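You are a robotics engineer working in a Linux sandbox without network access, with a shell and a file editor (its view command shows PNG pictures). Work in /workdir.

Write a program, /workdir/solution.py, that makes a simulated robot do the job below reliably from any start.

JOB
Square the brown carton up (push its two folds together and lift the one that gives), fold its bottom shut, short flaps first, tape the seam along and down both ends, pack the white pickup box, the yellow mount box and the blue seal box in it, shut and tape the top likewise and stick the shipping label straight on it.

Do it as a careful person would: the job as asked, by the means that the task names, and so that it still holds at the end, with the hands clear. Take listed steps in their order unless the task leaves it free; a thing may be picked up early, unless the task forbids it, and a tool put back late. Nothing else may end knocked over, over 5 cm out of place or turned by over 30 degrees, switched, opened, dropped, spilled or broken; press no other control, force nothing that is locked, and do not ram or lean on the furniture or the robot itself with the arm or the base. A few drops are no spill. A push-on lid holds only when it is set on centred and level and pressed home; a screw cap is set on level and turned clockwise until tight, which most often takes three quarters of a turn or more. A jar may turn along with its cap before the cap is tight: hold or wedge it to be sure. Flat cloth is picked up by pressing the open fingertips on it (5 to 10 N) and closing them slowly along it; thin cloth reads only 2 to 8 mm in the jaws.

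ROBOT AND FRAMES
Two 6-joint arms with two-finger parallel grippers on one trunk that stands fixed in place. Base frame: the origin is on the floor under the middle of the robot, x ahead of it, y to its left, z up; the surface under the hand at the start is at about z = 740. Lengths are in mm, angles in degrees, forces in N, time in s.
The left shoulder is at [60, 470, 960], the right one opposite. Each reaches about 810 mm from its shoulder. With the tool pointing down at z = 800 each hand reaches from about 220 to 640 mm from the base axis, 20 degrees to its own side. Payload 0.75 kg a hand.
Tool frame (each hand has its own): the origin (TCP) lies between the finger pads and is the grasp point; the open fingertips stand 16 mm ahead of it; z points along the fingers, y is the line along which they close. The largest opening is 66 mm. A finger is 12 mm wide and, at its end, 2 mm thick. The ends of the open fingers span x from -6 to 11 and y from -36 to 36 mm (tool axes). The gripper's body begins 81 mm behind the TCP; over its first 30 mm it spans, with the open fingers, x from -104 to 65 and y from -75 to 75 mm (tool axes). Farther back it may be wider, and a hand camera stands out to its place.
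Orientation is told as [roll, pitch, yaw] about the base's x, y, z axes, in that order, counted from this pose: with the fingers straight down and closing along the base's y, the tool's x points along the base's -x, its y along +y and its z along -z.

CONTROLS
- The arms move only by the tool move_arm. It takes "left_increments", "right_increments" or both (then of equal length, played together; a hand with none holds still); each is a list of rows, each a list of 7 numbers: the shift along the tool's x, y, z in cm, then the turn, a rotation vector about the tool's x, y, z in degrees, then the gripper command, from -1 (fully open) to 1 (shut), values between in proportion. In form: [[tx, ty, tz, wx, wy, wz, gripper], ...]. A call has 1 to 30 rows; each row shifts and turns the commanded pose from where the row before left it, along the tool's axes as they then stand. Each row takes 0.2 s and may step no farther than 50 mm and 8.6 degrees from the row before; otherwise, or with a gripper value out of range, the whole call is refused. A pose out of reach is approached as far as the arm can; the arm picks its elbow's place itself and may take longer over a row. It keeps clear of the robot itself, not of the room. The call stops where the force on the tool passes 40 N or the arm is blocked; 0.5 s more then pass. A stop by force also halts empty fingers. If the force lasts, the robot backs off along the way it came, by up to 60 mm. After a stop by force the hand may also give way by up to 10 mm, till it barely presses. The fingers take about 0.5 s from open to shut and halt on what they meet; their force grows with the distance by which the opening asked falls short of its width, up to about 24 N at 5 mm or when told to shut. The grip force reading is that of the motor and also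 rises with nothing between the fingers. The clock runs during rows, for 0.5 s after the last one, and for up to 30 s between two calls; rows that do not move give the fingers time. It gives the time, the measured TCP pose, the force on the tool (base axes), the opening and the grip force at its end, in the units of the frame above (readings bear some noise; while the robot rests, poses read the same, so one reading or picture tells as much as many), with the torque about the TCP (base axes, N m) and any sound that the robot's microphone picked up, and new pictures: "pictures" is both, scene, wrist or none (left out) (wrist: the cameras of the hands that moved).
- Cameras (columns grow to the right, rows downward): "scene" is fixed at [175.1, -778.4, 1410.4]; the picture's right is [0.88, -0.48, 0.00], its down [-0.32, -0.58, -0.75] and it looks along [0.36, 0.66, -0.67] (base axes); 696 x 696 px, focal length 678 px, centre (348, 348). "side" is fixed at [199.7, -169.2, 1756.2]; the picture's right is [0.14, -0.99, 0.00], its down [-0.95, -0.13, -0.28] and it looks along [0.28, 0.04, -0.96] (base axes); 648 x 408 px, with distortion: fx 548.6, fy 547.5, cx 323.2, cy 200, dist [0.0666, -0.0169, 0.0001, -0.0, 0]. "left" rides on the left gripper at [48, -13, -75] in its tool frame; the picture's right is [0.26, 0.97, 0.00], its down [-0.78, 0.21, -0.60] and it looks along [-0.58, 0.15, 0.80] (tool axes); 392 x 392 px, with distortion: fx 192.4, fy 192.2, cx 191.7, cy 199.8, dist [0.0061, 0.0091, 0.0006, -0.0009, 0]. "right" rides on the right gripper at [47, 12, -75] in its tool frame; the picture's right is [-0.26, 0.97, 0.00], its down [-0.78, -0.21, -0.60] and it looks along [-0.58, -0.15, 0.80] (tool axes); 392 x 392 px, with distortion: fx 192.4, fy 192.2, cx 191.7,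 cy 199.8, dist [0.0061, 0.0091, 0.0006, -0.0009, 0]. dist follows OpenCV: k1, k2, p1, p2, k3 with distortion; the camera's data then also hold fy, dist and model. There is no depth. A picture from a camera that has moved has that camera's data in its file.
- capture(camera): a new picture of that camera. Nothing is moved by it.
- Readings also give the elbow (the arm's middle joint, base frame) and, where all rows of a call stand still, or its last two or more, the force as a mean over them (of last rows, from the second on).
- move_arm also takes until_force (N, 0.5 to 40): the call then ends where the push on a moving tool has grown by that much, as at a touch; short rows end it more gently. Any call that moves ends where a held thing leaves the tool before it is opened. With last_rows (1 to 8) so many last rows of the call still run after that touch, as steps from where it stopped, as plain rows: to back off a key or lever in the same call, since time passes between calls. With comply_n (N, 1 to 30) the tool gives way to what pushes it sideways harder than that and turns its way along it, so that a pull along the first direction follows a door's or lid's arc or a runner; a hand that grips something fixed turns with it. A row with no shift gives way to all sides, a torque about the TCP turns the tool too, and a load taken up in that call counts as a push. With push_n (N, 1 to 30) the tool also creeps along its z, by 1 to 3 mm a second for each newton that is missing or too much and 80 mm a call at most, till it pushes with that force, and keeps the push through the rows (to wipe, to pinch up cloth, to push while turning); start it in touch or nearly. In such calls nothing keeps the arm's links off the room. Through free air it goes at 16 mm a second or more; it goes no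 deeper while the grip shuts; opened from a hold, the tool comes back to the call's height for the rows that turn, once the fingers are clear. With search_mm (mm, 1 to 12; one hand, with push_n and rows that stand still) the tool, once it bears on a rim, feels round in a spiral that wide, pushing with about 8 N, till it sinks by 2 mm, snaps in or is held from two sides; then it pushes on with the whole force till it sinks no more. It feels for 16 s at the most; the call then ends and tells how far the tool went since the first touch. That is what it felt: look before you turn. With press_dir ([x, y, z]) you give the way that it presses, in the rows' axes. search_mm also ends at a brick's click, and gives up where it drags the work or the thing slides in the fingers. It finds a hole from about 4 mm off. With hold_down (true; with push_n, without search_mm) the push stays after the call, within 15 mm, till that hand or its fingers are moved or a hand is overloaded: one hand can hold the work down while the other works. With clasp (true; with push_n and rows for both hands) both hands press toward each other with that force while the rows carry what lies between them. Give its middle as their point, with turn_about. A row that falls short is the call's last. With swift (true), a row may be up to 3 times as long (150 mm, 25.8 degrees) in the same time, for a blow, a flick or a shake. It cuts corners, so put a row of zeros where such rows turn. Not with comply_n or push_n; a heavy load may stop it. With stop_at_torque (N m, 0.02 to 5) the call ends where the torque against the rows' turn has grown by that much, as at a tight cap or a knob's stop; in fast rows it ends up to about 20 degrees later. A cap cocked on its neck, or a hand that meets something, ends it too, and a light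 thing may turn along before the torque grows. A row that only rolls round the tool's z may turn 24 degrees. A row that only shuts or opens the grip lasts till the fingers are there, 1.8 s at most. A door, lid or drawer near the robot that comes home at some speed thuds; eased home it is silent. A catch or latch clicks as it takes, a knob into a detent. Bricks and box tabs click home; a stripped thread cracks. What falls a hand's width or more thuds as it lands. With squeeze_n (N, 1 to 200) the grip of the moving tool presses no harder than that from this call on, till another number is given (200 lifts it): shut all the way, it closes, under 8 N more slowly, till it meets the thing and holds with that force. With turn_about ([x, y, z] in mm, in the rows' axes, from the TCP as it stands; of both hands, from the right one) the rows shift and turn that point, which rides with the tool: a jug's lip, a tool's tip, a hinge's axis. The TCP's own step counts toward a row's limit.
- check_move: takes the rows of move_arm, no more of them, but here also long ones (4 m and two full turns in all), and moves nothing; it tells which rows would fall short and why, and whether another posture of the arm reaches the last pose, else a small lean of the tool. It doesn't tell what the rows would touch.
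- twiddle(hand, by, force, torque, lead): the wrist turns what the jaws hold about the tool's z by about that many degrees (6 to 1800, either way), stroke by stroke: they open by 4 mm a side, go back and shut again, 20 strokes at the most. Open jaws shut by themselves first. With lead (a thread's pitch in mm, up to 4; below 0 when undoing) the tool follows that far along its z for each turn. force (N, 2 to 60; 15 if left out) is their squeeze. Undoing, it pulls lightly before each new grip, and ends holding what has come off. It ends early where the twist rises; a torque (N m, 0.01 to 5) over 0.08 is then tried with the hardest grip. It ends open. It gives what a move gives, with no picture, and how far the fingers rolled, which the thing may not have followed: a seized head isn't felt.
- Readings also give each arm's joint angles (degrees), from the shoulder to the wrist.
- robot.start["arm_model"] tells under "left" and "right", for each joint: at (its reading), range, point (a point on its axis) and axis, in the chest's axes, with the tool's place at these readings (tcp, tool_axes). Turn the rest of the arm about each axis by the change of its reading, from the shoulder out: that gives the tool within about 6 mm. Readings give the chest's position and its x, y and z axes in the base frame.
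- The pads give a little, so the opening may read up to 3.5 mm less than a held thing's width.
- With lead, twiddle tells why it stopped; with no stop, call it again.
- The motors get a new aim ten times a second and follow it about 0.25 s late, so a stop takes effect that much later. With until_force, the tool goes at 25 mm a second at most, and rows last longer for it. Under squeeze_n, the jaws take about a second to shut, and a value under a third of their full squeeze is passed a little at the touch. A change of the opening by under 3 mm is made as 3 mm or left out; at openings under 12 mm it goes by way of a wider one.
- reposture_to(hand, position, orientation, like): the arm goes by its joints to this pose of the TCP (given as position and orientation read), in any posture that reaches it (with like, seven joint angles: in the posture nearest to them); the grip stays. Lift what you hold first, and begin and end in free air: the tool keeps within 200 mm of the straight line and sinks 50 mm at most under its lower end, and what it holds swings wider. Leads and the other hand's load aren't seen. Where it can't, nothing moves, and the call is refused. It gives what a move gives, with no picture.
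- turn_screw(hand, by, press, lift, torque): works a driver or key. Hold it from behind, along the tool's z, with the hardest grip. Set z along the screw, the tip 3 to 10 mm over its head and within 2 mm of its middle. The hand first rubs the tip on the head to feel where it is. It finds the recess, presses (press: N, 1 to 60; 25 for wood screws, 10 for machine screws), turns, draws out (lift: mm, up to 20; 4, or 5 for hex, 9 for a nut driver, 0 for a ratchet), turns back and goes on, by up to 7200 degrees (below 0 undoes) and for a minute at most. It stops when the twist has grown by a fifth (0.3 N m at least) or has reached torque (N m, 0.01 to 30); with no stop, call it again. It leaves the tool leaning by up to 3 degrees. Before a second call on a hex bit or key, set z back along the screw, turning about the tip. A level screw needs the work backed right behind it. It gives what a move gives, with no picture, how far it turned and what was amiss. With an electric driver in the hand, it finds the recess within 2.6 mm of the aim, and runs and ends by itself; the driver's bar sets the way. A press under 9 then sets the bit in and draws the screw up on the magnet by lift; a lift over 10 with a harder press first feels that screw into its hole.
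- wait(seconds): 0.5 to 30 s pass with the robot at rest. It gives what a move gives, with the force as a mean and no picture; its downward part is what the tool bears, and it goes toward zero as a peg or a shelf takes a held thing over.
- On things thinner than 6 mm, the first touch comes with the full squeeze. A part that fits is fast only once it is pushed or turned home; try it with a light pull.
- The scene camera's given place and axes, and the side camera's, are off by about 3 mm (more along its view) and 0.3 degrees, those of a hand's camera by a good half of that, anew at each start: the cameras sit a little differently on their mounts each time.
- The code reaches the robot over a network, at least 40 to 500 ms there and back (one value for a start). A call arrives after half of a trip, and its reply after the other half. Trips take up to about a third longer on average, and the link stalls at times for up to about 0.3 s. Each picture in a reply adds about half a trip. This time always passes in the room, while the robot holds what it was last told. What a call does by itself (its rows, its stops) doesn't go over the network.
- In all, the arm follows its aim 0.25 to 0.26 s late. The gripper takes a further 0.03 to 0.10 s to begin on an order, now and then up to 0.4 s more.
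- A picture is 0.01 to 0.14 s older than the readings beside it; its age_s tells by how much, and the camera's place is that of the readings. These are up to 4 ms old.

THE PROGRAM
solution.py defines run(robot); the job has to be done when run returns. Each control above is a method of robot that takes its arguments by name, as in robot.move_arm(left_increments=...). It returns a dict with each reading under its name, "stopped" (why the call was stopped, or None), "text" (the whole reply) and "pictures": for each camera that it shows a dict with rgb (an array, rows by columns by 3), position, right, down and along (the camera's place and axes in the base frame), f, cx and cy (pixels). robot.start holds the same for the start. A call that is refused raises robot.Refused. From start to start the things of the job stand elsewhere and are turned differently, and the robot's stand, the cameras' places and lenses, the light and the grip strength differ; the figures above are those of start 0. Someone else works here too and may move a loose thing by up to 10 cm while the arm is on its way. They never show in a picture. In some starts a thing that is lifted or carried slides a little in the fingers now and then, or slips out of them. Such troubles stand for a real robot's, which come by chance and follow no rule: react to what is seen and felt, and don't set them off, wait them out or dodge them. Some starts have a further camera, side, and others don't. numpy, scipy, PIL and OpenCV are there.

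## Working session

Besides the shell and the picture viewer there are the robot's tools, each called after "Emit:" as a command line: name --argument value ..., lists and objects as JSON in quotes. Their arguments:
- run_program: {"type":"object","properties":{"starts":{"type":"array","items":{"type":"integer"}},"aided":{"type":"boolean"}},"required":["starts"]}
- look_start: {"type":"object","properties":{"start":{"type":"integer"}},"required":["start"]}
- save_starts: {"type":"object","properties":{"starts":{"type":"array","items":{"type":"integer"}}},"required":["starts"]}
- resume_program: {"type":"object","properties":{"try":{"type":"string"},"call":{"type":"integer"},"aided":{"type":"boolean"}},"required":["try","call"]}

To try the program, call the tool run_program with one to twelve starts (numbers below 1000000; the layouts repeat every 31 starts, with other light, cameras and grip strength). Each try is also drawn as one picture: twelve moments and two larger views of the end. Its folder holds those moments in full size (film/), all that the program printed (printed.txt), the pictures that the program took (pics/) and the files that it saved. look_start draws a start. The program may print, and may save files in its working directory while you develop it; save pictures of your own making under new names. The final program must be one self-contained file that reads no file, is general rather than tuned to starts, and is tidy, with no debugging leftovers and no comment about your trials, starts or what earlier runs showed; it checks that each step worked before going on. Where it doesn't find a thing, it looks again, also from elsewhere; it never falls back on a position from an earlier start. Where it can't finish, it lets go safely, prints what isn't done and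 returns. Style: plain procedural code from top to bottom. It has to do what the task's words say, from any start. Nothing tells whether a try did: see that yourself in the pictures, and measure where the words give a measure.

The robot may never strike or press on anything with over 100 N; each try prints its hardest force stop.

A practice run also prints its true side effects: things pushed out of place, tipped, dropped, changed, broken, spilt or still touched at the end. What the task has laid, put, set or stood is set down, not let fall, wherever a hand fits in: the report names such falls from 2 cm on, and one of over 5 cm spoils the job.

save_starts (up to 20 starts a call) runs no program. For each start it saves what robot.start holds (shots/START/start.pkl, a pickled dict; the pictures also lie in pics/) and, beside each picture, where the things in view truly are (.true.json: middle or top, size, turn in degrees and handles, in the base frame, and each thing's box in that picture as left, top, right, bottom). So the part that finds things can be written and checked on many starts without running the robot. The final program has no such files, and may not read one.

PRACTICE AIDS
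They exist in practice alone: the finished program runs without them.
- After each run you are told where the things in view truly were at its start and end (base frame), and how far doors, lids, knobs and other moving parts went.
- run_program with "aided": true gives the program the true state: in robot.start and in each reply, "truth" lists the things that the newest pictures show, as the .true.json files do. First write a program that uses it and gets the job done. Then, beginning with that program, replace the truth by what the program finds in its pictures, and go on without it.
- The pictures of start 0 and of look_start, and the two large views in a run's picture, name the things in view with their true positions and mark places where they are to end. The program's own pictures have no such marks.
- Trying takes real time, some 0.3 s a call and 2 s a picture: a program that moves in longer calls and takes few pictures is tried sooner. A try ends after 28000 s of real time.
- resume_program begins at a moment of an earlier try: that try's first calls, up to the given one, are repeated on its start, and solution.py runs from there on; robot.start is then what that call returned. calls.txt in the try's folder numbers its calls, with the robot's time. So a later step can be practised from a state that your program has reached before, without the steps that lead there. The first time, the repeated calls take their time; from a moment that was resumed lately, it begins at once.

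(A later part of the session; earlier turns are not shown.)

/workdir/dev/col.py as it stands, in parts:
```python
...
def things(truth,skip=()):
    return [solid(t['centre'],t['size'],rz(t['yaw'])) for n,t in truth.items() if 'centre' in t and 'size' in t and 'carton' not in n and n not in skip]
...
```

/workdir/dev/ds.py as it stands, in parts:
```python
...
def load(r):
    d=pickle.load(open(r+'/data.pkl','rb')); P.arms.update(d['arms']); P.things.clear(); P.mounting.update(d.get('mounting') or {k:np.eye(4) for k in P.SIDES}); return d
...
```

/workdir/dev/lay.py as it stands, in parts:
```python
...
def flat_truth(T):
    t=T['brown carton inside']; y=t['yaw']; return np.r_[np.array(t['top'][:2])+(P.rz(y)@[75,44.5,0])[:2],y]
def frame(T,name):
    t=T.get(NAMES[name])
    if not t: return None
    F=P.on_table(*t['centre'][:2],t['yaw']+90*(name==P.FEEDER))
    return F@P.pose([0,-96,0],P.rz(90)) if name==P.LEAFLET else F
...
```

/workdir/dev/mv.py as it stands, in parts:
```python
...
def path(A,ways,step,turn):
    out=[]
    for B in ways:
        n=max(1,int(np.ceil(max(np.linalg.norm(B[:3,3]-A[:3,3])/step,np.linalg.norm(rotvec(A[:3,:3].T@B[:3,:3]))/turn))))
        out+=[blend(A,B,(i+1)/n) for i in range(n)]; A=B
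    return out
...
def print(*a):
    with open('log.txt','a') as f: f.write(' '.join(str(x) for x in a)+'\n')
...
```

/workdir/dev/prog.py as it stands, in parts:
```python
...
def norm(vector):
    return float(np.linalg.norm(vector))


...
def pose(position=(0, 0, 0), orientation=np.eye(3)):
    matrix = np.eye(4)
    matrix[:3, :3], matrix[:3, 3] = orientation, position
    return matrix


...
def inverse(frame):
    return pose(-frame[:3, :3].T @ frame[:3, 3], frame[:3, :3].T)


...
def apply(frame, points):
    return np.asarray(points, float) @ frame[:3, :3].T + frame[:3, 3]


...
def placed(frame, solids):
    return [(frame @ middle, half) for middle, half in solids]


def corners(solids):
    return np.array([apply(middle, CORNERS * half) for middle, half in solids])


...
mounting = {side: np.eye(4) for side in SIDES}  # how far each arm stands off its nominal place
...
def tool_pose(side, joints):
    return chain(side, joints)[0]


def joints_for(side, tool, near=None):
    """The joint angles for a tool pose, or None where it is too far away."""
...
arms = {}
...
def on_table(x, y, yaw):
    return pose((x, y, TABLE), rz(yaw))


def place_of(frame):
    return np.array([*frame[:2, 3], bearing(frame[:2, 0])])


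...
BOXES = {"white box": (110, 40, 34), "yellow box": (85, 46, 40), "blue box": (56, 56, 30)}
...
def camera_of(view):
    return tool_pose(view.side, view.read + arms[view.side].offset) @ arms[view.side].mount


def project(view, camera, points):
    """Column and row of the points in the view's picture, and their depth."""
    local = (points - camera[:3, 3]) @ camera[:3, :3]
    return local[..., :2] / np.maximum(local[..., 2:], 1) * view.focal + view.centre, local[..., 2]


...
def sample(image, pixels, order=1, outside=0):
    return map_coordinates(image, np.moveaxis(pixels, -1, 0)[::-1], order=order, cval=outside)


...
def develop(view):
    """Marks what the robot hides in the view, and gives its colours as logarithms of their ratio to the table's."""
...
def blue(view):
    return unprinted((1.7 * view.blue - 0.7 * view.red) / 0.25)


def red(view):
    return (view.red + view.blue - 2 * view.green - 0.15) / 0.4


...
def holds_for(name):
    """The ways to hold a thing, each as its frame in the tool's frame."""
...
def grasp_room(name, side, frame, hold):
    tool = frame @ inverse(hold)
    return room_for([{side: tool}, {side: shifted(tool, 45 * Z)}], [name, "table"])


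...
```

```bash
cd /workdir; cat dev/views.py dev/t_loc.py dev/mkds.py; python3 dev/views.py 090_start17 124 127 166 192 197 716 720 724 727 996; ls -la data | tail -30
```

```text
import sys,pickle,glob,numpy as np,cv2
sys.path.insert(0,'/workdir/dev'); import prog as P
d=pickle.load(open(glob.glob(f'/workdir/runs/{sys.argv[1]}*')[0]+'/data.pkl','rb'))
V=[v for v in d['views'] if any(abs(v.call-int(c))<=0 for c in sys.argv[2:])] if len(sys.argv)>2 else []
print([(v.call,v.side[0],v.tag[:6]) for v in d['views']])
if V:
    n=min(3,len(V)); s=1500//max(n,2); w=np.zeros((s*((len(V)+n-1)//n),s*n,3),np.uint8)
    for i,v in enumerate(V): w[s*(i//n):s*(i//n+1),s*(i%n):s*(i%n+1)]=cv2.resize(v.rgb[...,::-1],(s,s),interpolation=cv2.INTER_CUBIC)
    cv2.imwrite('/tmp/a.png',w)
import os; os.environ['OMP_NUM_THREADS']=os.environ['OPENBLAS_NUM_THREADS']='1'
import sys,glob,pickle,time,numpy as np
sys.path.insert(0,'/workdir/dev'); import prog as P, lay
np.set_printoptions(suppress=True,precision=0,linewidth=200)
N=[]; P.note=lambda *a:N.append(a)
def err(name,F,T):
    e=P.place_of(F)-P.place_of(T); e[2]=P.wrap(e[2],360 if name==P.GUN else 90 if 'blue' in name else 180); return e
for f in sorted(glob.glob('/workdir/data/*.pkl'))[int(sys.argv[1])::2]:
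    d=pickle.load(open(f,'rb')); P.arms.update(d['arms']); P.mounting.update(d['mounting']); P.things.clear(); t=time.time()
    V=[P.develop(v) for v in d['views'] if v.tag=='find_things']; P.things[P.CARTON]=P.SimpleNamespace(upright=False,skew=P.FLAT,flaps={},others=[]); P.set_carton(lay.flat_truth(d['first']))
    out=[f.split('/')[-1][:-4]]
    for n in P.LOOKS: P.things[n]=P.SimpleNamespace(frame=None,solids=P.SHAPES[n])
    for n in P.LOOKS:
        if n=='white box': P.find_table(V)
        F=P.things[n].frame=P.locate(n,V,least_support=0.3); T=lay.frame(d['first'],n)
        out+=[n[0],'None' if F is None else '%.2f'%N[-1][2], err(n,F,T) if F is not None and T is not None else '?']
    print(*out,'%.0fs'%(time.time()-t)); P.things.clear(); out=[]
    for v in d['views']:
        if v.tag!='pick' or v.name is None: continue
        T=lay.frame(v.truth,v.name)
        if T is None: continue
        F=P.locate(v.name,[P.develop(v)],(T[:2,3]-150,T[:2,3]+150))
        if F is None: out+=[v.call,v.name[0],'None']
        elif N[-1][2]<1.15 or np.abs(err(v.name,F,T)).max()>11 or abs(err(v.name,F,T)[2])>3: out+=[v.call,v.name[0],'%.2f'%N[-1][2],err(v.name,F,T)]
    if out: print('     ',*out)
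# mkds.py RUN : small per-start files with the survey and pick views
import sys,glob,pickle,re
sys.path.insert(0,'/workdir/dev'); import prog as P
for dd in sorted(glob.glob(f'/workdir/runs/{sys.argv[1]}*')):
    try: d=pickle.load(open(dd+'/data.pkl','rb'))
    except Exception: continue
    names={}
    for l in open(dd+'/log.txt'):
        m=re.match(r'(\d+) \d+ (white box|yellow box|blue box|tape gun|label feeder) \[',l)
        if m: names.setdefault(int(m[1]),m[2])
    V=[v for v in d['views'] if v.tag in('find_things',) or v.tag=='pick']
    for v in V: v.name=names.get(v.call)
    pickle.dump(dict(views=V[:70],arms=d['arms'],mounting=d['mounting'],first=d['first'],world=d['world']),open('/workdir/data/'+dd.split('/')[-1]+'.pkl','wb'))
[(5, 'l', 'find_t'), (8, 'l', 'find_t'), (11, 'l', 'find_t'), (14, 'l', 'find_t'), (17, 'l', 'find_t'), (22, 'r', 'find_t'), (25, 'r', 'find_t'), (28, 'r', 'find_t'), (31, 'r', 'find_t'), (34, 'r', 'find_t'), (38, 'r', 'find_t'), (41, 'r', 'find_t'), (44, 'r', 'find_t'), (48, 'r', 'find_t'), (51, 'r', 'find_t'), (54, 'r', 'find_t'), (57, 'r', 'find_t'), (64, 'l', 'find_t'), (67, 'l', 'find_t'), (70, 'l', 'find_t'), (73, 'l', 'find_t'), (77, 'l', 'find_t'), (80, 'l', 'find_t'), (83, 'l', 'find_t'), (89, 'r', 'find_t'), (94, 'l', 'find_t'), (97, 'l', 'find_t'), (100, 'l', 'find_t'), (104, 'l', 'pick'), (108, 'l', 'pick'), (124, 'l', 'pick'), (127, 'l', 'pick'), (132, 'r', 'search'), (135, 'r', 'search'), (138, 'r', 'search'), (142, 'r', 'search'), (145, 'r', 'search'), (150, 'l', 'search'), (153, 'l', 'search'), (156, 'l', 'search'), (160, 'l', 'search'), (163, 'l', 'search'), (166, 'l', 'pick'), (169, 'l', 'pick'), (172, 'l', 'pick'), (180, 'r', ''), (185, 'l', ''), (192, 'l', 'pick'), (197, 'l', 'pick'), (212, 'l', 'pick'), (219, 'l',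 'pick'), (223, 'l', 'pick'), (226, 'l', 'pick'), (232, 'l', 'pick'), (247, 'l', ''), (252, 'r', ''), (272, 'r', ''), (277, 'l', ''), (302, 'l', ''), (307, 'r', ''), (342, 'l', ''), (347, 'r', ''), (373, 'r', ''), (378, 'l', ''), (400, 'r', 'stand_'), (405, 'l', 'stand_'), (420, 'l', 'fold_s'), (425, 'r', 'fold_s'), (448, 'l', 'start_'), (453, 'r', 'start_'), (487, 'l', 'pick'), (493, 'l', 'pick'), (550, 'l', ''), (555, 'r', ''), (577, 'r', 'swing'), (582, 'l', 'swing'), (588, 'l', 'tape_i'), (591, 'l', 'tape_i'), (596, 'r', 'tape_i'), (599, 'r', 'tape_i'), (623, 'r', 'tip_ov'), (629, 'l', 'tip_ov'), (653, 'r', 'stand_'), (658, 'l', 'stand_'), (675, 'r', 'spread'), (680, 'l', 'spread'), (687, 'r', 'pick'), (691, 'r', 'pick'), (716, 'l', 'pick'), (720, 'l', 'pick'), (724, 'l', 'pick'), (727, 'l', 'pick'), (732, 'r', 'search'), (735, 'r', 'search'), (738, 'r', 'search'), (742, 'r', 'search'), (745, 'r', 'search'), (750, 'l', 'search'), (753, 'l', 'search'), (756, 'l', 'search'), (760, 'l', 'search'), (763, 'l', 'search'), (766, 'l', 'pick'), (769, 'l', 'pick'), (772, 'l', 'pick'), (780, 'r', ''), (785, 'l', ''), (792, 'l', 'pick'), (796, 'l', 'pick'), (800, 'l', 'pick'), (803, 'l', 'pick'), (808, 'r', 'search'), (811, 'r', 'search'), (814, 'r', 'search'), (818, 'r', 'search'), (821, 'r', 'search'), (826, 'l', 'search'), (829, 'l', 'search'), (832, 'l', 'search'), (836, 'l', 'search'), (839, 'l', 'search'), (842, 'l', 'pick'), (845, 'l', 'pick'), (848, 'l', 'pick'), (856, 'r', ''), (861, 'l', ''), (868, 'l', 'pick'), (874, 'l', 'pick'), (878, 'l', 'pick'), (881, 'l', 'pick'), (886, 'r', 'search'), (889, 'r', 'search'), (892, 'r', 'search'), (896, 'r', 'search'), (899, 'r', 'search'), (904, 'l', 'search'), (907, 'l', 'search'), (910, 'l', 'search'), (914, 'l', 'search'), (917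, 'l', 'search'), (920, 'l', 'pick'), (923, 'l', 'pick'), (926, 'l', 'pick'), (934, 'r', ''), (939, 'l', ''), (946, 'l', 'pick'), (950, 'l', 'pick'), (954, 'l', 'pick'), (957, 'l', 'pick'), (962, 'r', 'search'), (965, 'r', 'search'), (968, 'r', 'search'), (972, 'r', 'search'), (975, 'r', 'search'), (980, 'l', 'search'), (983, 'l', 'search'), (986, 'l', 'search'), (990, 'l', 'search'), (993, 'l', 'search'), (996, 'l', 'pick'), (1001, 'l', 'pick'), (1005, 'l', 'pick'), (1008, 'l', 'pick'), (1013, 'r', 'search'), (1016, 'r', 'search'), (1019, 'r', 'search'), (1023, 'r', 'search'), (1026, 'r', 'search'), (1031, 'l', 'search'), (1034, 'l', 'search'), (1037, 'l', 'search'), (1041, 'l', 'search'), (1044, 'l', 'search'), (1047, 'l', 'pick'), (1050, 'l', 'pick'), (1053, 'l', 'pick')]
-rw-r--r-- 1 agent agent 21415416 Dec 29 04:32 082_start10.pkl
-rw-r--r-- 1 agent agent 12085510 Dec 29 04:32 082_start12.pkl
-rw-r--r-- 1 agent agent 16751146 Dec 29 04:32 082_start21.pkl
-rw-r--r-- 1 agent agent 19553159 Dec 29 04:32 082_start24.pkl
-rw-r--r-- 1 agent agent 14893155 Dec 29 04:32 082_start3.pkl
-rw-r--r-- 1 agent agent 17216891 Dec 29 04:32 082_start7.pkl
-rw-r--r-- 1 agent agent 21426168 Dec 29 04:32 088_start15.pkl
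-rw-r--r-- 1 agent agent 17682060 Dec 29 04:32 088_start18.pkl
-rw-r--r-- 1 agent agent 19554830 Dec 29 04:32 088_start2.pkl
-rw-r--r-- 1 agent agent 17681828 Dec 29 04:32 088_start20.pkl
-rw-r--r-- 1 agent agent 18606117 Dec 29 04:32 088_start22.pkl
-rw-r--r-- 1 agent agent 13010886 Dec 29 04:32 088_start23.pkl
-rw-r--r-- 1 agent agent 20954357 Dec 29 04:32 088_start25.pkl
-rw-r--r-- 1 agent agent 20492152 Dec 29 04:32 088_start26.pkl
-rw-r--r-- 1 agent agent 21892161 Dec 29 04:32 088_start28.pkl
-rw-r--r-- 1 agent agent 31681707 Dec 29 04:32 088_start30.pkl
-rw-r--r-- 1 agent agent 24235350 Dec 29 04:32 088_start5.pkl
-rw-r--r-- 1 agent agent 20970167 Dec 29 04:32 088_start7.pkl
-rw-r--r-- 1 agent agent 22354188 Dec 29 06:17 090_start13.pkl
-rw-r--r-- 1 agent agent 20961412 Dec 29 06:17 090_start14.pkl
-rw-r--r-- 1 agent agent 21880551 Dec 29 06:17 090_start16.pkl
-rw-r--r-- 1 agent agent 32631850 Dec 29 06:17 090_start17.pkl
-rw-r--r-- 1 agent agent 18150481 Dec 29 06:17 090_start18.pkl
-rw-r--r-- 1 agent agent 20953745 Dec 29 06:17 090_start19.pkl
-rw-r--r-- 1 agent agent 21414633 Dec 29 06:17 090_start22.pkl
-rw-r--r-- 1 agent agent 21878310 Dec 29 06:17 090_start23.pkl
-rw-r--r-- 1 agent agent 21415005 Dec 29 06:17 090_start27.pkl
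-rw-r--r-- 1 agent agent 21896908 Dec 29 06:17 090_start29.pkl
-rw-r--r-- 1 agent agent 19088971 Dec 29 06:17 090_start6.pkl
-rw-r--r-- 1 agent agent 22828252 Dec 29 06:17 090_start7.pkl
```

View /tmp/a.png

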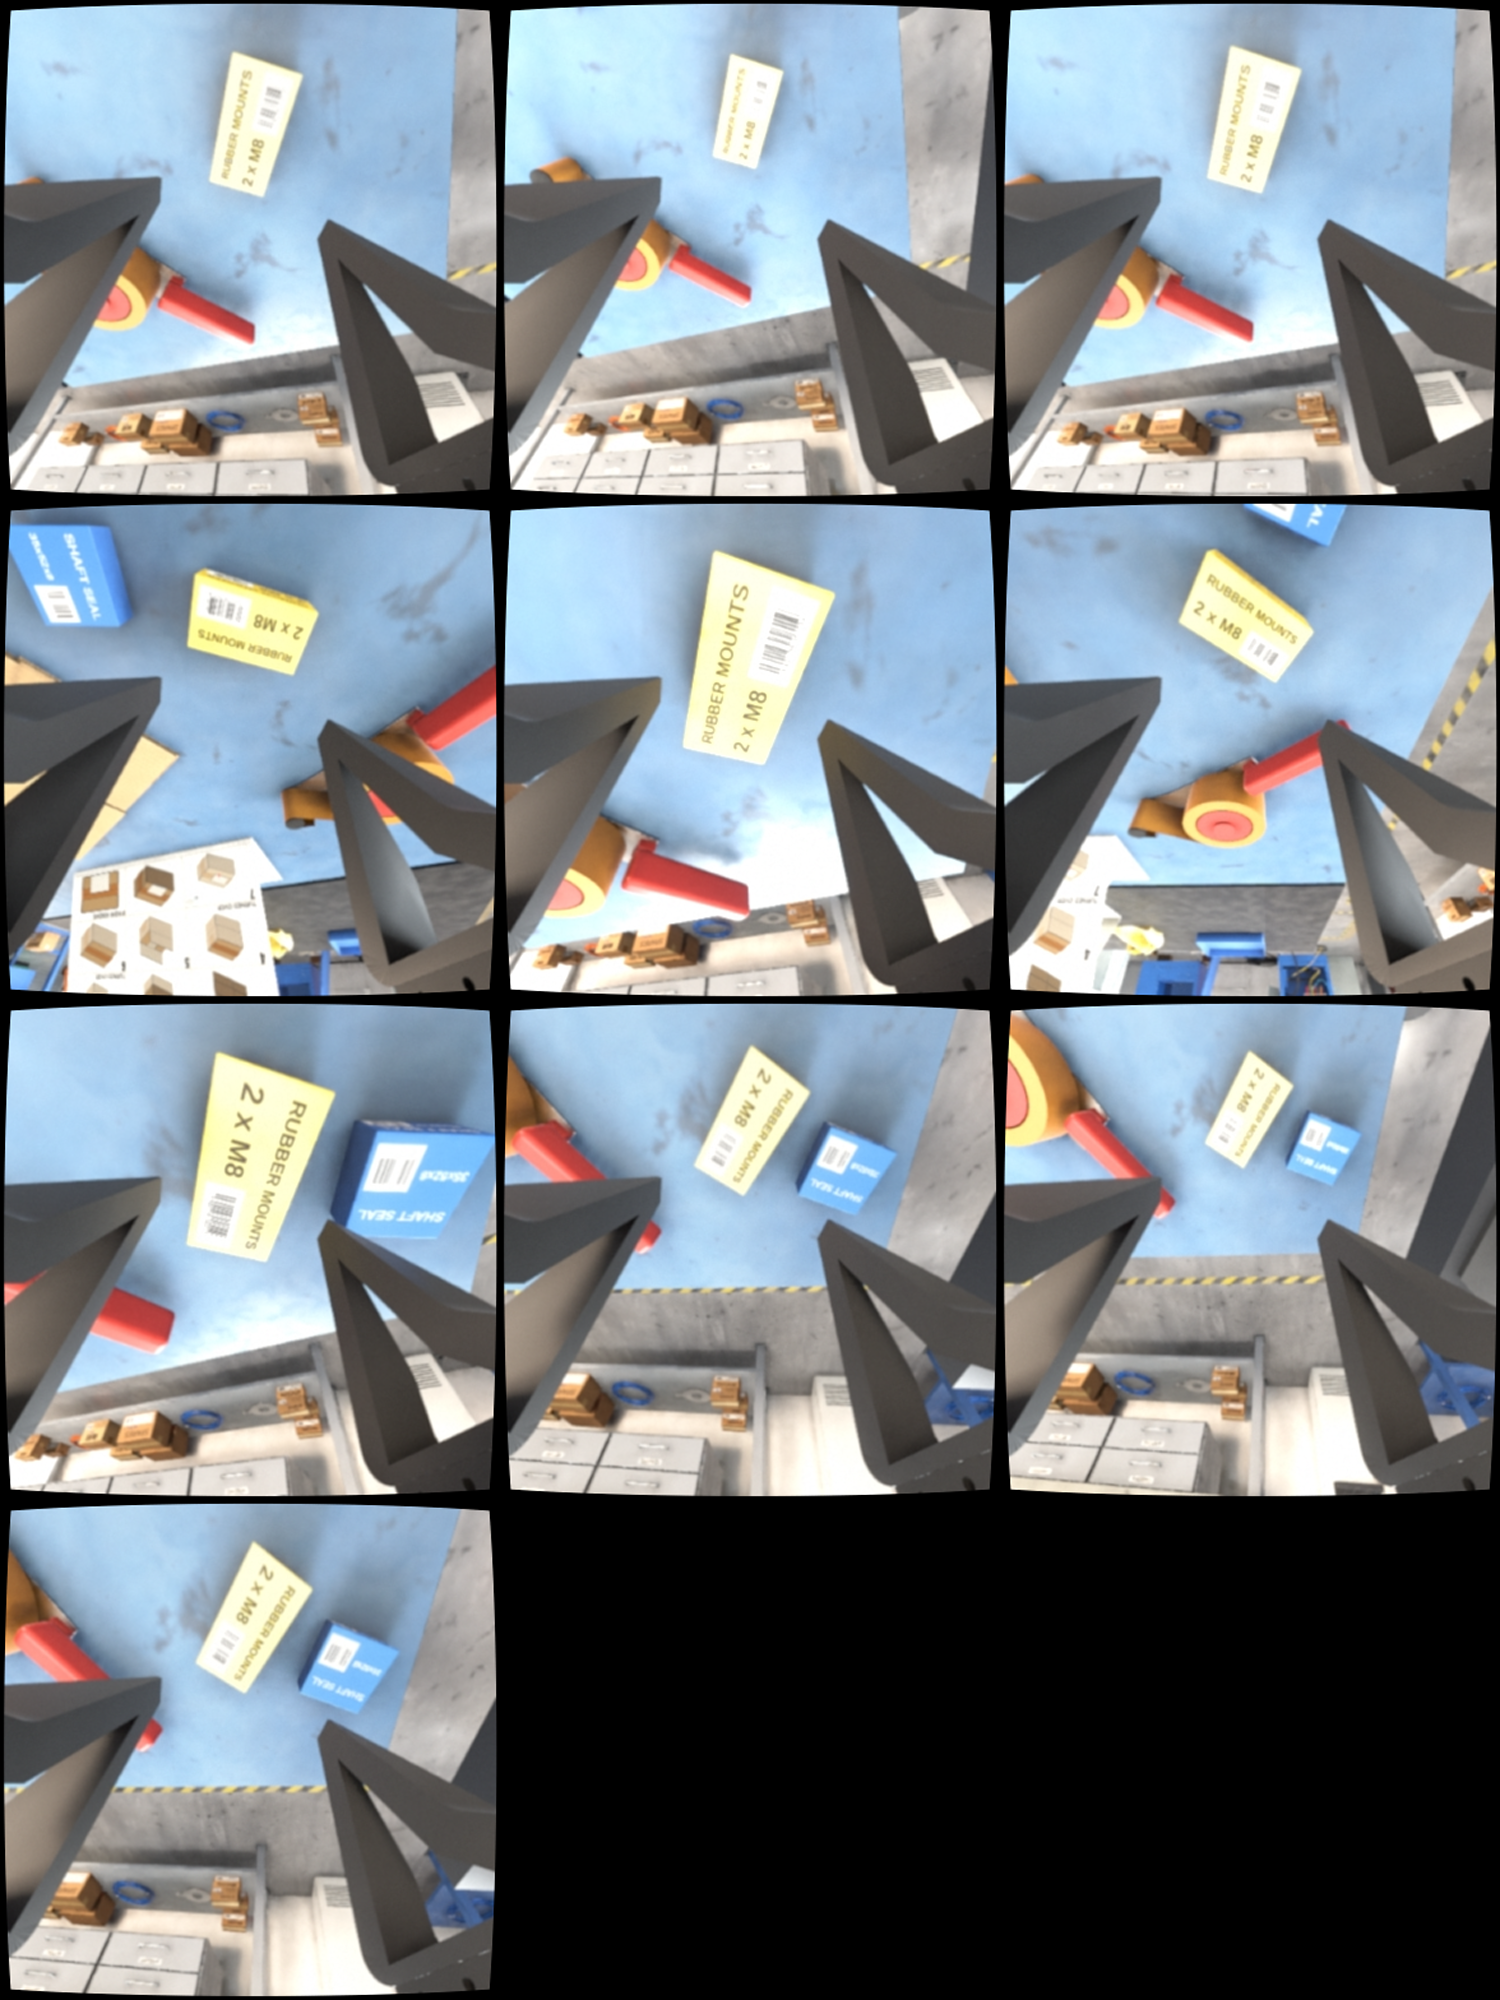

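```bash
cd /workdir/dev; sed -i 's/^print(\[(v.call.*$/if len(sys.argv)<3: print([(v.call,v.side[0],v.tag[:6]) for v in d["views"]])/' views.py; cat lay.py | head -50; cat > t_stat.py <<'E'
import os; os.environ['OMP_NUM_THREADS']=os.environ['OPENBLAS_NUM_THREADS']='1'
import sys,glob,pickle,time,numpy as np
sys.path.insert(0,'/workdir/dev'); import prog as P, lay
rows=[]
for f in sorted(glob.glob('/workdir/data/*.pkl')):
    d=pickle.load(open(f,'rb')); P.arms.update(d['arms']); P.mounting.update(d['mounting'])
    for v in d['views']:
        P.develop(v); cam=P.camera_of(v)
        table=(v.colour[200,200]+20)/np.exp([v.red[200,200],v.green[200,200],v.blue[200,200]])-20
        T={n:lay.frame(v.truth,n) for n in list(P.BOXES)+[P.FEEDER]}
        if v.tag=='find_things': T['carton']=P.on_table(*lay.flat_truth(d['first']))
        for n,F in T.items():
            if F is None: continue
            l,w,h=P.BOXES.get(n,(100,66,75) if n==P.FEEDER else (300,200,8))
            g=np.array([(x*l,y*w,h) for x in np.linspace(-.33,.33,12) for y in np.linspace(-.28,.28,8)])
            px,dep=P.project(v,cam,P.apply(F,g)); ok=(P.sample(v.hidden,px,0,1)==0)&(dep>20)
            if ok.mean()<.8 or P.norm(F[:3,3]-cam[:3,3])>520: continue
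            c=np.stack([P.sample(v.colour[...,k],px[ok]) for k in range(3)],-1)
            rows.append((f[14:-4],v.call,v.tag,n,np.median(c,0),table))
        for k in('colour','red','green','blue','hidden'): delattr(v,k)
pickle.dump(rows,open('/tmp/rows.pkl','wb')); print(len(rows))
E
time python3 t_stat.py
```

```text
import sys,glob,json,pickle,os,numpy as np
sys.path.insert(0,'/workdir/dev')
import prog as P
NAMES={P.FEEDER:'shipping label',P.GUN:'red tape gun','white box':'white pickup box','yellow box':'yellow mount box','blue box':'blue seal box',P.LEAFLET:'leaflet'}
def truth(n):
    T={}
    for f in sorted(glob.glob(f'/workdir/shots/{n}/pics/*.true.json')):
        for t in json.load(open(f))['things']: T[t['name']]=t
    if os.path.exists('/workdir/dev/layouts.pkl'): T.update(pickle.load(open('/workdir/dev/layouts.pkl','rb')).get(n,{}))
    return T
def flat_truth(T):
    t=T['brown carton inside']; y=t['yaw']; return np.r_[np.array(t['top'][:2])+(P.rz(y)@[75,44.5,0])[:2],y]
def frame(T,name):
    t=T.get(NAMES[name])
    if not t: return None
    F=P.on_table(*t['centre'][:2],t['yaw']+90*(name==P.FEEDER))
    return F@P.pose([0,-96,0],P.rz(90)) if name==P.LEAFLET else F
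if __name__=='__main__':
    L=pickle.load(open('layouts.pkl','rb')) if os.path.exists('layouts.pkl') else {}
    for r in sorted(glob.glob('/workdir/runs/*/data.pkl')):
        n=int(r.split('start')[1].split('/')[0].split('_')[0])%31
        if n in L and 'edge' in L[n]: continue
        d=pickle.load(open(r,'rb')); T=d.get('first') or (d['truth'] if '/06' in r else None)
        if T: L[n]=dict(T)
        if T and 'world' in d and 'table' in d['world']: L[n]['edge']=d['world']['table']
    pickle.dump(L,open('layouts.pkl','wb')); print(sorted(L),[n for n in range(31) if 'red tape gun' not in truth(n) or 'brown carton inside' not in truth(n)])
1426
real	0m25.959s
user	0m25.074s
sys	0m0.619s
```

```bash
cd /workdir/dev; cat > /tmp/s.py <<'E'
import pickle,numpy as np
np.set_printoptions(suppress=True,precision=0,linewidth=200)
R=pickle.load(open('/tmp/rows.pkl','rb'))
def sc(c,t):
    r,g,b=np.log((c+20)/(t+20))
    return dict(w=min(r/.55,(b+.15)/.3),y=(2.2*g-1.2*r-b)/.25,b=(1.7*b-.7*r)/.25)
def show(n,k,rev=False,m=10,key=None):
    L=sorted([(key(r[4],r[5]) if key else sc(r[4],r[5])[k],r) for r in R if r[3]==n],key=lambda x:x[0],reverse=rev); print('==',n,k,len(L),'median %.2f'%L[len(L)//2][0]); seen={}
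    for s,r in L:
        if seen.get(r[0],0)>=1: continue
        seen[r[0]]=seen.get(r[0],0)+1; print('  %.2f'%s,r[0],r[1],r[2][:4],r[4],r[5]); m-=1
        if not m: break
if __name__=='__main__':
    show('yellow box','y'); show('blue box','b'); show('white box','w',m=6); show('label feeder','w',m=4); show('carton','y',True,6); show('white box','y',True,5)
    show('white box','g-b',True,5,key=lambda c,t:c[1]-c[2]); show('carton','g-r',True,5,key=lambda c,t:c[1]-c[0]); show('yellow box','g-r',False,5,key=lambda c,t:c[1]-c[0])
E
python3 /tmp/s.py
```

```text
== yellow box y 263 median 1.22
  -0.30 090_start17 80 find [255. 255. 252.] [173. 214. 250.]
  -0.21 088_start28 693 pick [173. 149. 109.] [114. 154. 183.]
  -0.11 090_start19 151 pick [237. 246. 236.] [134. 167. 193.]
  0.03 090_start14 45 find [254. 254. 222.] [114. 144. 166.]
  0.04 088_start15 633 pick [223. 215. 177.] [117. 156. 189.]
  0.05 088_start22 88 pick [254. 254. 221.] [168. 214. 252.]
  0.16 090_start23 139 find [252. 253. 223.] [154. 194. 234.]
  0.26 082_start0 396 pick [226. 215. 176.] [149. 179. 210.]
  0.28 082_start12 5 find [255. 255. 218.] [168. 210. 253.]
  0.29 088_start18 112 pick [213. 218. 201.] [126. 157. 199.]
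== blue box b 338 median 1.37
  -0.23 088_start22 388 pick [195. 245. 254.] [163. 208. 245.]
  -0.23 082_start12 5 find [185. 244. 254.] [168. 210. 253.]
  -0.18 090_start23 630 pick [182. 231. 253.] [159. 205. 247.]
  -0.13 088_start23 77 find [197. 234. 246.] [154. 191. 228.]
  -0.02 088_start5 64 find [158. 215. 249.] [139. 186. 238.]
  0.19 090_start22 406 pick [183. 231. 252.] [151. 191. 226.]
  0.21 088_start20 5 find [129. 170. 202.] [128. 164. 195.]
  0.27 090_start17 212 pick [181. 233. 254.] [167. 203. 235.]
  0.30 088_start15 77 find [170. 219. 247.] [150. 190. 224.]
  0.33 082_start0 396 pick [155. 193. 225.] [149. 179. 210.]
== white box w 232 median 1.09
  -2.26 088_start20 555 pick [102.  86.  64.] [113. 144. 173.]
  -1.93 088_start15 572 pick [114.  94.  68.] [108. 137. 162.]
  -1.62 090_start16 826 pick [142. 118.  85.] [131. 157. 179.]
  -1.49 088_start25 637 pick [173. 152. 118.] [143. 181. 231.]
  -1.29 088_start28 693 pick [159. 136.  99.] [114. 154. 183.]
  0.73 090_start17 70 find [248. 247. 243.] [160. 193. 224.]
== label feeder w 128 median 1.28
  0.51 088_start20 51 find [254. 254. 254.] [147. 199. 253.]
  0.88 090_start23 41 find [220. 223. 230.] [125. 161. 203.]
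  0.89 088_start23 41 find [220. 223. 230.] [124. 160. 203.]
  0.91 088_start25 25 find [241. 240. 239.] [132. 167. 209.]
== carton y 465 median 0.03
  0.71 082_start12 74 find [255. 253. 197.] [157. 194. 237.]
  0.50 090_start13 64 find [255. 254. 193.] [155. 195. 224.]
  0.45 090_start17 100 find [255. 240. 180.] [136. 170. 199.]
  0.45 090_start6 67 find [246. 230. 179.] [161. 187. 214.]
  0.42 082_start24 38 find [181. 148. 102.] [46. 64. 91.]
  0.39 088_start2 82 find [255. 253. 203.] [135. 177. 218.]
== white box y 232 median -0.26
  0.21 088_start25 637 pick [173. 152. 118.] [143. 181. 231.]
  0.12 088_start28 700 pick [182. 157. 116.] [137. 168. 199.]
  0.05 090_start16 826 pick [142. 118.  85.] [131. 157. 179.]
  -0.03 082_start10 67 find [250. 248. 247.] [149. 175. 212.]
  -0.04 088_start20 555 pick [102.  86.  64.] [113. 144. 173.]
== white box g-b 232 median 0.41
  40.63 088_start15 633 pick [217. 199. 158.] [117. 156. 189.]
  40.62 088_start28 700 pick [182. 157. 116.] [137. 168. 199.]
  34.21 088_start25 637 pick [173. 152. 118.] [143. 181. 231.]
  32.58 090_start16 826 pick [142. 118.  85.] [131. 157. 179.]
  22.38 088_start20 555 pick [102.  86.  64.] [113. 144. 173.]
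== carton g-r 465 median -30.36
  0.26 090_start23 70 find [254. 254. 217.] [178. 220. 253.]
  0.04 090_start17 80 find [255. 255. 221.] [173. 214. 250.]
  0.02 088_start23 70 find [254. 254. 219.] [177. 219. 252.]
  -1.13 090_start13 64 find [255. 254. 193.] [155. 195. 224.]
  -1.34 088_start2 82 find [255. 253. 203.] [135. 177. 218.]
== yellow box g-r 263 median -0.46
  -35.84 082_start21 164 pick [246. 211.  73.] [118. 145. 171.]
  -30.85 088_start26 116 pick [244. 213.  79.] [124. 150. 177.]
  -29.34 090_start16 826 pick [225. 196.  79.] [131. 157. 179.]
  -26.22 088_start28 697 pick [190. 164. 122.] [136. 169. 199.]
  -20.99 082_start0 119 pick [241. 220. 108.] [132. 160. 188.]
```

```bash
cd /workdir/dev; cat > /tmp/g.py <<'E'
import sys,pickle,numpy as np,cv2
sys.path.insert(0,'/workdir/dev'); import prog as P, lay
np.set_printoptions(suppress=True,precision=1,linewidth=200)
d=pickle.load(open('/workdir/runs/090_start18/data.pkl','rb'))
P.arms.update(d['arms']); P.things.update(d['things']); P.mounting.update(d['mounting']); vars(P.world).update(d['world']); P.world.doubtful=[]
F=P.things[P.FEEDER].frame; print(P.place_of(F), P.place_of(lay.frame(d['first'],P.FEEDER)))
for k,t in d['first'].items():
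    if 'label' in k or 'feeder' in k: print(k,{a:b for a,b in t.items() if a!='name'})
B=P.things['white box'].frame
for h in P.holds_for('white box'):
    tool=B@P.inverse(h); print(P.grasp_room('white box','right',B,h), [P.apply(P.inverse(F)@tool,P.TIP+s*33*P.Y) for s in(1,-1)])
for c in d['log']:
    if c[0] in(579,580,581,605,629,653):
        r=c[3]; j=P.joints_for('right',P.mounting['right']@P.pose(r['right_position'],P.Rotation.from_euler('xyz',r['right_orientation'],degrees=True).as_matrix()@P.DOWN),np.delete(r['right_joint angles'],2))
        T=P.tool_pose('right',j+P.arms['right'].offset); print(c[0],c[1],[P.apply(P.inverse(F)@T,P.TIP+s*33*P.Y) for s in(1,-1)],P.apply(P.inverse(F)@T,[48,12,-75]),r['right_force'],r['right_torque'])
V=[v for v in d['views'] if v.side=='right' and (v.tag=='pick' or v.call in(22,25,28,89,90,91,92))]
print([(v.call,v.tag) for v in V]); W=[]
for v in V[:6]:
    cam=P.camera_of(v); im=cv2.resize(v.rgb[...,::-1],None,fx=3,fy=3,interpolation=cv2.INTER_CUBIC)
    for box in P.corners(P.placed(F,P.SHAPES[P.FEEDER])):
        px=((P.project(v,cam,box)[0]+.5)*3).astype(int)
        for a,b in P.EDGES: cv2.line(im,tuple(map(int,px[a])),tuple(map(int,px[b])),(0,0,255),1)
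    c=((P.project(v,cam,P.apply(F,[0,0,40]))[0]+.5)*3).astype(int); W.append(cv2.getRectSubPix(im,(560,560),tuple(map(float,c))))
W+=[W[0]*0]*(6-len(W)); cv2.imwrite('/tmp/a.png',np.vstack([np.hstack(W[:3]),np.hstack(W[3:])]))
E
python3 /tmp/g.py
```

```text
[ 413.2 -402.1    4.5] [ 413. -402.    5.]
shipping label {'centre': [413.0, -402.0, 815.0], 'size': [76.0, 114.0, 0.0], 'yaw': -85.0, 'tilt': 0, 'foot_top_z': [814.0, 816.0]}
label feeder {'centre': [438.0, -400.0, 777.0], 'size': [120.0, 118.0, 75.0], 'yaw': -85.0, 'tilt': 0, 'foot_top_z': [740.0, 815.0]}
-2.6666666666666288 [array([-119.2,   34. ,   21. ]), array([-57.,  12.,  21.])]
1.1666666666666288 [array([-62.9,  -4.5,  21. ]), array([-125.1,   17.5,   21. ])]
579 move_arm [array([-61.9,  -4.9,  90.9]), array([-124.2,   16.9,   90.8])] [-67.2  44.2 181.8] [2.2, 0.4, 4.5] [0.01, 0.25, -0.1]
580 reposture_to [array([-62.2,  -5.1,  90.7]), array([-124.4,   16.9,   90.5])] [-67.3  44.2 181.5] [3.3, 0.6, 2.0] [0.06, -0.01, -0.06]
581 move_arm [array([-61.2,  -4.5,  68.3]), array([-123. ,   18.4,   67.4])] [-66.7  44.4 159.3] [-2.8, 0.7, 4.4] [0.03, -0.53, 0.03]
605 move_arm [array([-61.8,  -5. ,  66.9]), array([-123.7,   17.8,   66.2])] [-67.   44.  157.9] [-4.9, -0.9, 8.9] [-0.05, -0.63, 0.06]
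629 move_arm [array([-61.5,  -4.9,  67.4]), array([-123.2,   18.4,   66.7])] [-66.5  44.2 158.4] [-1.8, 0.4, 4.8] [0.03, -0.54, 0.06]
653 move_arm [array([-61.7,  -4.8,  66.9]), array([-123.5,   18.3,   66. ])] [-67.1  44.3 157.8] [-2.2, 1.5, 4.0] [0.04, -0.5, 0.09]
[(22, 'find_things'), (25, 'find_things'), (28, 'find_things'), (578, 'pick'), (602, 'pick'), (626, 'pick'), (650, 'pick')]
```

View /tmp/a.png

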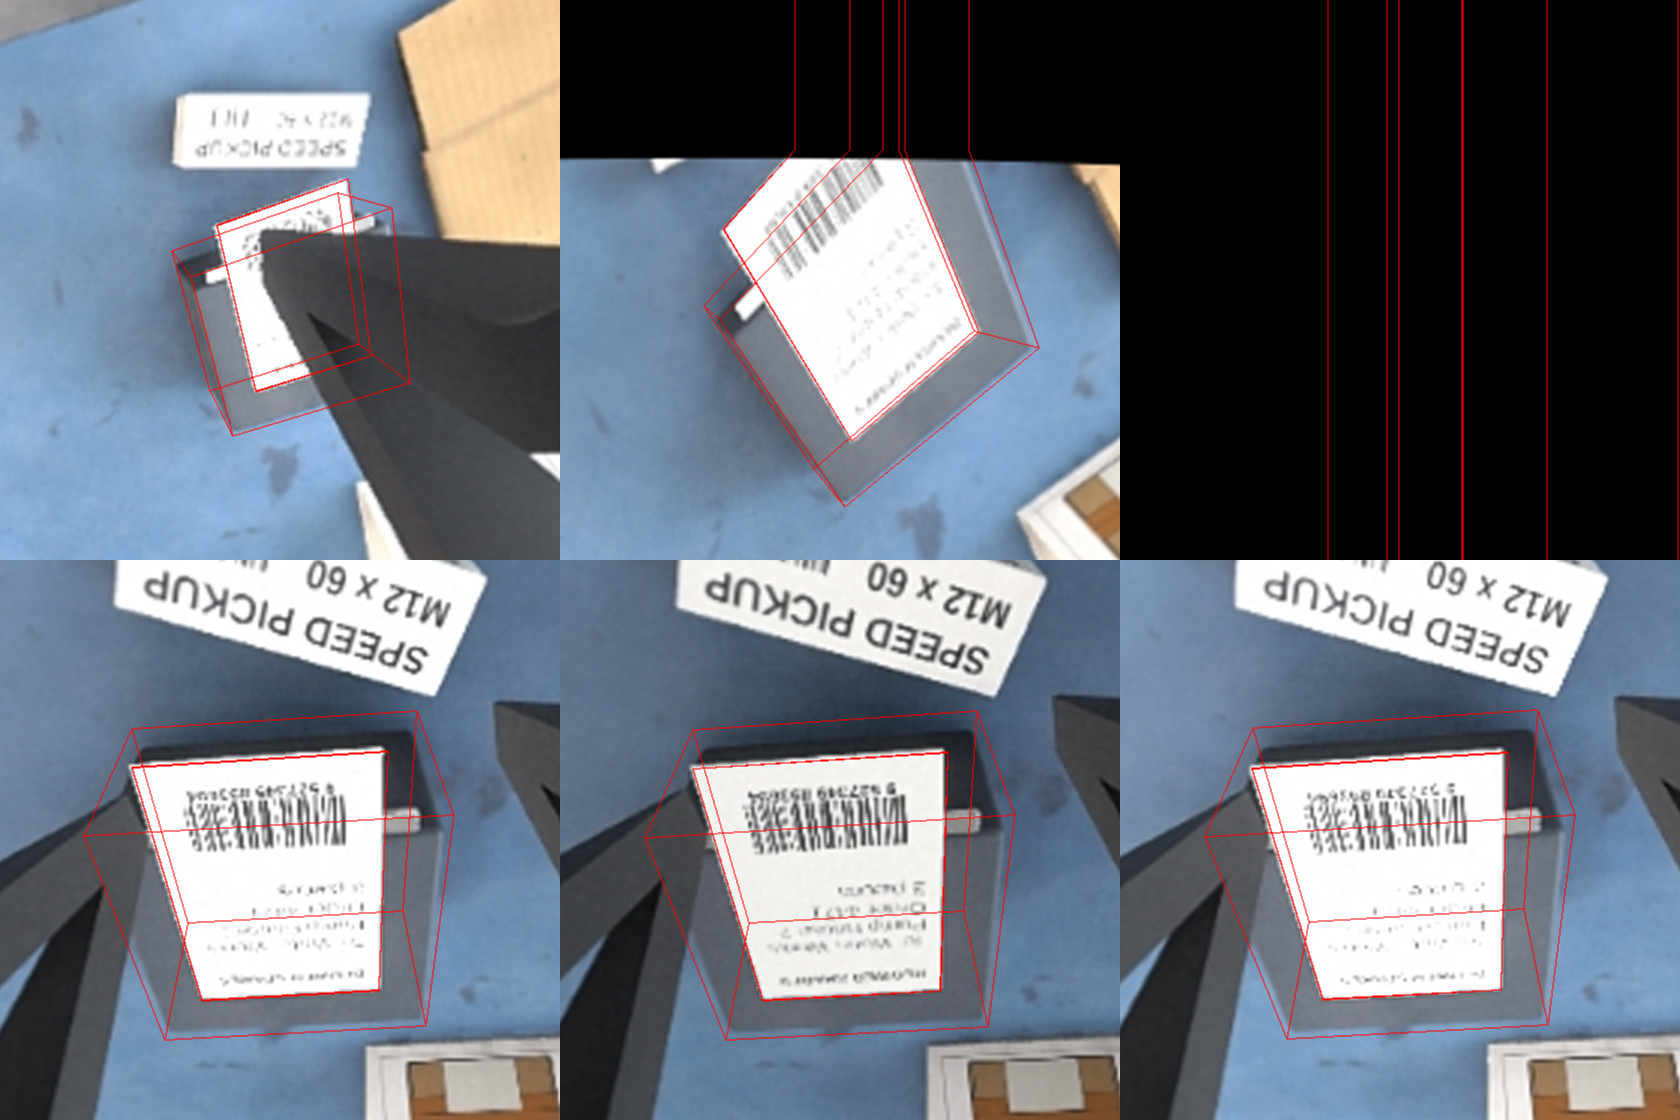

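```bash
cd /workdir/dev; cat > /tmp/m.py <<'E'
import sys,pickle,glob,numpy as np,re
sys.path.insert(0,'/workdir/dev'); import prog as P, lay
np.set_printoptions(suppress=True,precision=0,linewidth=200)
for dd in sorted(glob.glob('/workdir/runs/09*')+glob.glob('/workdir/runs/08[268]*')):
    try: d=pickle.load(open(dd+'/data.pkl','rb'))
    except Exception:
        try: d=pickle.load(open('/workdir/data/'+dd.split('/')[-1]+'.pkl','rb'))
        except Exception: continue
    picks=[(int(m[1]),m[2]) for l in open(dd+'/log.txt') for m in [re.match(r'(\d+) \d+ >> pick (\w+ \w+)',l)] if m]
    grips=[int(m[1]) for l in open(dd+'/log.txt') for m in [re.match(r'(\d+) \d+ (>> put|packed|roller)',l)] if m]
    last={}; out=[]
    for v in d['views']:
        for n in lay.NAMES:
            F=lay.frame(v.truth,n)
            if F is None: continue
            p=P.place_of(F)
            if n in last and P.norm((p-last[n][1])[:2])>8:
                a=last[n][0]; own=[c for c,m in picks if m==n and c<=v.call]
                if not(own and any(own[-1]<=g<=v.call and g>=a-1 for g in grips)) and not (own and v.call-own[-1]>14 and a<own[-1]+120): out.append(f'{n} {a}-{v.call} {v.tag} own{own[-1:]} {(p-last[n][1])}')
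            last[n]=(v.call,p)
    if out: print(dd[14:],*out,sep=' | ')
E
python3 /tmp/m.py 2>&1 | cut -c1-330
```

```text
082_start0 | white box 704-722 swing own[566] [-10.  35. -41.] | white box 823-842 swing own[566] [ 24. -31.  45.] | yellow box 823-842 swing own[591] [51. 11. 45.] | blue box 823-842 swing own[619] [-35.  22.  45.] | label feeder 853-908 pick own[] [-137.  472.   95.]
082_start10 | blue box 612-617 pick own[608] [  6. -98.   2.] | white box 704-721 swing own[555] [ -6.  31. -42.] | yellow box 704-721 swing own[583] [-33.  -9. -41.] | white box 821-840 swing own[555] [ 12. -26.  42.] | yellow box 821-840 swing own[583] [39. 14. 43.] | blue box 821-840 swing own[608] [-40.  24.  42.] | label fe
082_start21 | yellow box 106-112 pick own[102] [-17. -72.   1.]
082_start24 | white box 663-683 swing own[533] [ -9.  34. -42.] | white box 784-801 swing own[533] [ 15. -26.  42.] | yellow box 784-801 swing own[557] [47. 15. 42.] | blue box 784-801 swing own[582] [-35.  23.  42.] | label feeder 812-882 swing own[] [-111.  326.   93.]
082_start7 | yellow box 114-131  own[] [-8.  8.  9.] | white box 665-685 swing own[521] [-20.  35. -39.]
088_start15 | white box 709-728 swing own[536] [-33.  33. -43.] | yellow box 709-728 swing own[564] [-61.  -8. -43.] | white box 831-850 swing own[536] [ 19. -25.  42.] | yellow box 831-850 swing own[564] [47. 16. 43.] | blue box 831-850 swing own[625] [-33.  27.  42.] | label feeder 879-889 peel_label own[] [-32.  -9.   0.] | l
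088_start2 | white box 726-744 swing own[581] [-20.  38. -43.] | white box 846-867 swing own[581] [ 22. -32.  45.] | yellow box 846-867 swing own[610] [47. 12. 44.] | blue box 846-867 swing own[637] [-36.  20.  44.] | label feeder 895-906 peel_label own[] [-37.   2.   0.] | label feeder 906-951 stick_label own[] [-20. 421.  93.]
088_start20 | white box 659-678 swing own[521] [-17.  34. -43.] | white box 784-807 swing own[521] [ 17. -31.  45.] | yellow box 784-807 swing own[547] [48. 12. 45.] | blue box 784-807 swing own[573] [-36.  22.  46.] | label feeder 835-847 peel_label own[] [-41.  -7.   0.] | label feeder 847-893 stick_label own[] [ 67. 412.  77.
088_start22 | white box 587-592 pick own[583] [-57.  60.   0.]
088_start23 | tape gun 93-331 pick own[323] [34. -8. 29.]
088_start25 | yellow box 620-624 pick own[616] [32. 41. -1.] | white box 747-766 swing own[587] [-10.  36. -42.] | yellow box 747-766 swing own[616] [-40.  -4. -42.] | yellow box 771-803 pick own[616] [ 7. -5.  1.] | white box 871-893 swing own[587] [ 17. -28.  44.] | yellow box 871-893 swing own[616] [47. 15. 44.] | blue box 87
088_start26 | white box 698-717 swing own[556] [-23.  36. -43.] | white box 923-942 swing own[556] [ 25. -28.  45.] | yellow box 923-942 swing own[585] [51. 17. 44.] | blue box 923-942 swing own[612] [-34.  27.  44.] | label feeder 971-981 peel_label own[] [-37.   0.   0.] | label feeder 981-1029 stick_label own[] [-62. 363.  88
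088_start28 | blue box 687-693 pick own[683] [-51.  33.   0.] | white box 784-803 swing own[627] [-29.  37. -43.] | yellow box 784-803 swing own[655] [-59.  -5. -43.] | white box 906-927 swing own[627] [ 17. -26.  44.] | yellow box 906-927 swing own[655] [48. 18. 44.] | blue box 906-927 swing own[683] [-35.  26.  44.] | label fe
088_start5 | white box 1023-1042 swing own[881] [-11.  37. -41.] | white box 1258-1278 swing own[881] [ 21. -30.  43.] | yellow box 1258-1278 swing own[910] [47. 13. 43.] | blue box 1258-1278 swing own[936] [-33.  20.  43.] | white box 1301-1319 swing own[881] [-16.  34. -43.] | yellow box 1301-1319 swing own[910] [-42. -10. -43
088_start7 | white box 786-806 swing own[637] [-15.  37. -42.] | yellow box 786-806 swing own[666] [-41.  -7. -43.] | tape gun 851-861 pick own[857] [-9.  0.  2.] | white box 950-973 swing own[637] [-126. -187.   37.] | yellow box 950-973 swing own[666] [-105. -147.   37.] | blue box 950-973 swing own[698] [-177. -142.   36.] | 
090_start13 | blue box 650-657 pick own[646] [-19.  55.  -1.] | white box 745-764 swing own[596] [-31.  29. -40.] | yellow box 745-764 swing own[621] [-55. -12. -40.] | white box 869-888 swing own[596] [ 21. -24.  42.] | yellow box 869-888 swing own[621] [45. 19. 42.] | blue box 869-888 swing own[646] [-34.  27.  43.] | label fe
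090_start14 | white box 725-745 swing own[592] [-17.  35. -41.] | white box 855-878 swing own[592] [ 17. -29.  44.] | yellow box 855-878 swing own[616] [45. 12. 43.] | label feeder 906-919 peel_label own[] [-34.  16.   0.] | label feeder 919-964 stick_label own[] [-68. 485. 118.] | label feeder 964-984 swing own[] [   1. -120.  
090_start16 | white box 934-952 swing own[789] [-16.  33. -42.] | white box 1060-1079 swing own[789] [ 17. -30.  44.] | yellow box 1060-1079 swing own[817] [46. 16. 43.] | blue box 1060-1079 swing own[845] [-38.  26.  43.] | label feeder 1108-1118 peel_label own[] [-37.  -6.   1.] | label feeder 1118-1163 stick_label own[] [-177
090_start17 | blue box 212-219 pick own[208] [ 97. -12.   5.]
090_start19 | white box 732-752 swing own[595] [-14.  35. -40.] | white box 864-884 swing own[595] [ 28. -34.  43.] | yellow box 864-884 swing own[623] [51. 12. 43.] | blue box 864-884 swing own[647] [-31.  22.  43.] | label feeder 913-923 peel_label own[] [-36.   0.   0.] | label feeder 923-967 stick_label own[] [-125.  470.   
090_start22 | white box 731-750 swing own[596] [-17.  34. -43.] | white box 861-881 swing own[596] [ 14. -28.  43.] | yellow box 861-881 swing own[625] [45. 16. 43.] | blue box 861-881 swing own[648] [-39.  25.  43.] | label feeder 910-920 peel_label own[] [-35.   1.   0.] | label feeder 920-965 stick_label own[] [-62. 417.  91.
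090_start23 | tape gun 154-412 pick own[403] [37. -8. 29.] | white box 770-788 swing own[599] [-19.  36. -40.] | yellow box 770-788 swing own[626] [-39.  -7. -41.] | blue box 770-788 swing own[649] [ 36. -16. -40.] | white box 902-920 swing own[599] [ 24. -33.  44.] | yellow box 902-920 swing own[626] [45. 14. 44.] | blue box 90
090_start27 | blue box 634-638 pick own[630] [55. 35. -2.] | white box 727-747 swing own[577] [-18.  35. -44.] | yellow box 727-747 swing own[604] [-45.  -8. -44.] | white box 853-871 swing own[577] [ 21. -26.  43.] | yellow box 853-871 swing own[604] [47. 17. 43.] | blue box 853-871 swing own[630] [-34.  27.  43.] | label feede
090_start29 | tape gun 409-426 pick own[416] [-13.   0.   1.] | white box 912-932 swing own[773] [-21.  35. -42.] | white box 1042-1062 swing own[773] [ 20. -32.  45.] | yellow box 1042-1062 swing own[800] [48. 11. 45.] | blue box 1042-1062 swing own[827] [-36.  23.  45.] | label feeder 1091-1101 peel_label own[] [-36.   0.   0.
090_start6 | white box 741-760 swing own[601] [-15.  35. -41.] | white box 879-898 swing own[601] [ 20. -31.  44.] | yellow box 879-898 swing own[631] [45. 15. 43.] | blue box 879-898 swing own[657] [-36.  23.  43.] | label feeder 927-937 peel_label own[] [-36.   3.   0.] | label feeder 937-981 stick_label own[] [-157.  450.   9
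090_start7 | tape gun 364-382 pick own[371] [-23.   6.  -1.] | tape gun 382-506 pick own[502] [ 11. -15.  -1.] | white box 839-859 swing own[700] [-17.  38. -44.] | white box 972-992 swing own[700] [ 13. -30.  43.] | yellow box 972-992 swing own[730] [40. 15. 43.] | blue box 972-992 swing own[757] [-42.  25.  43.] | label feeder
```

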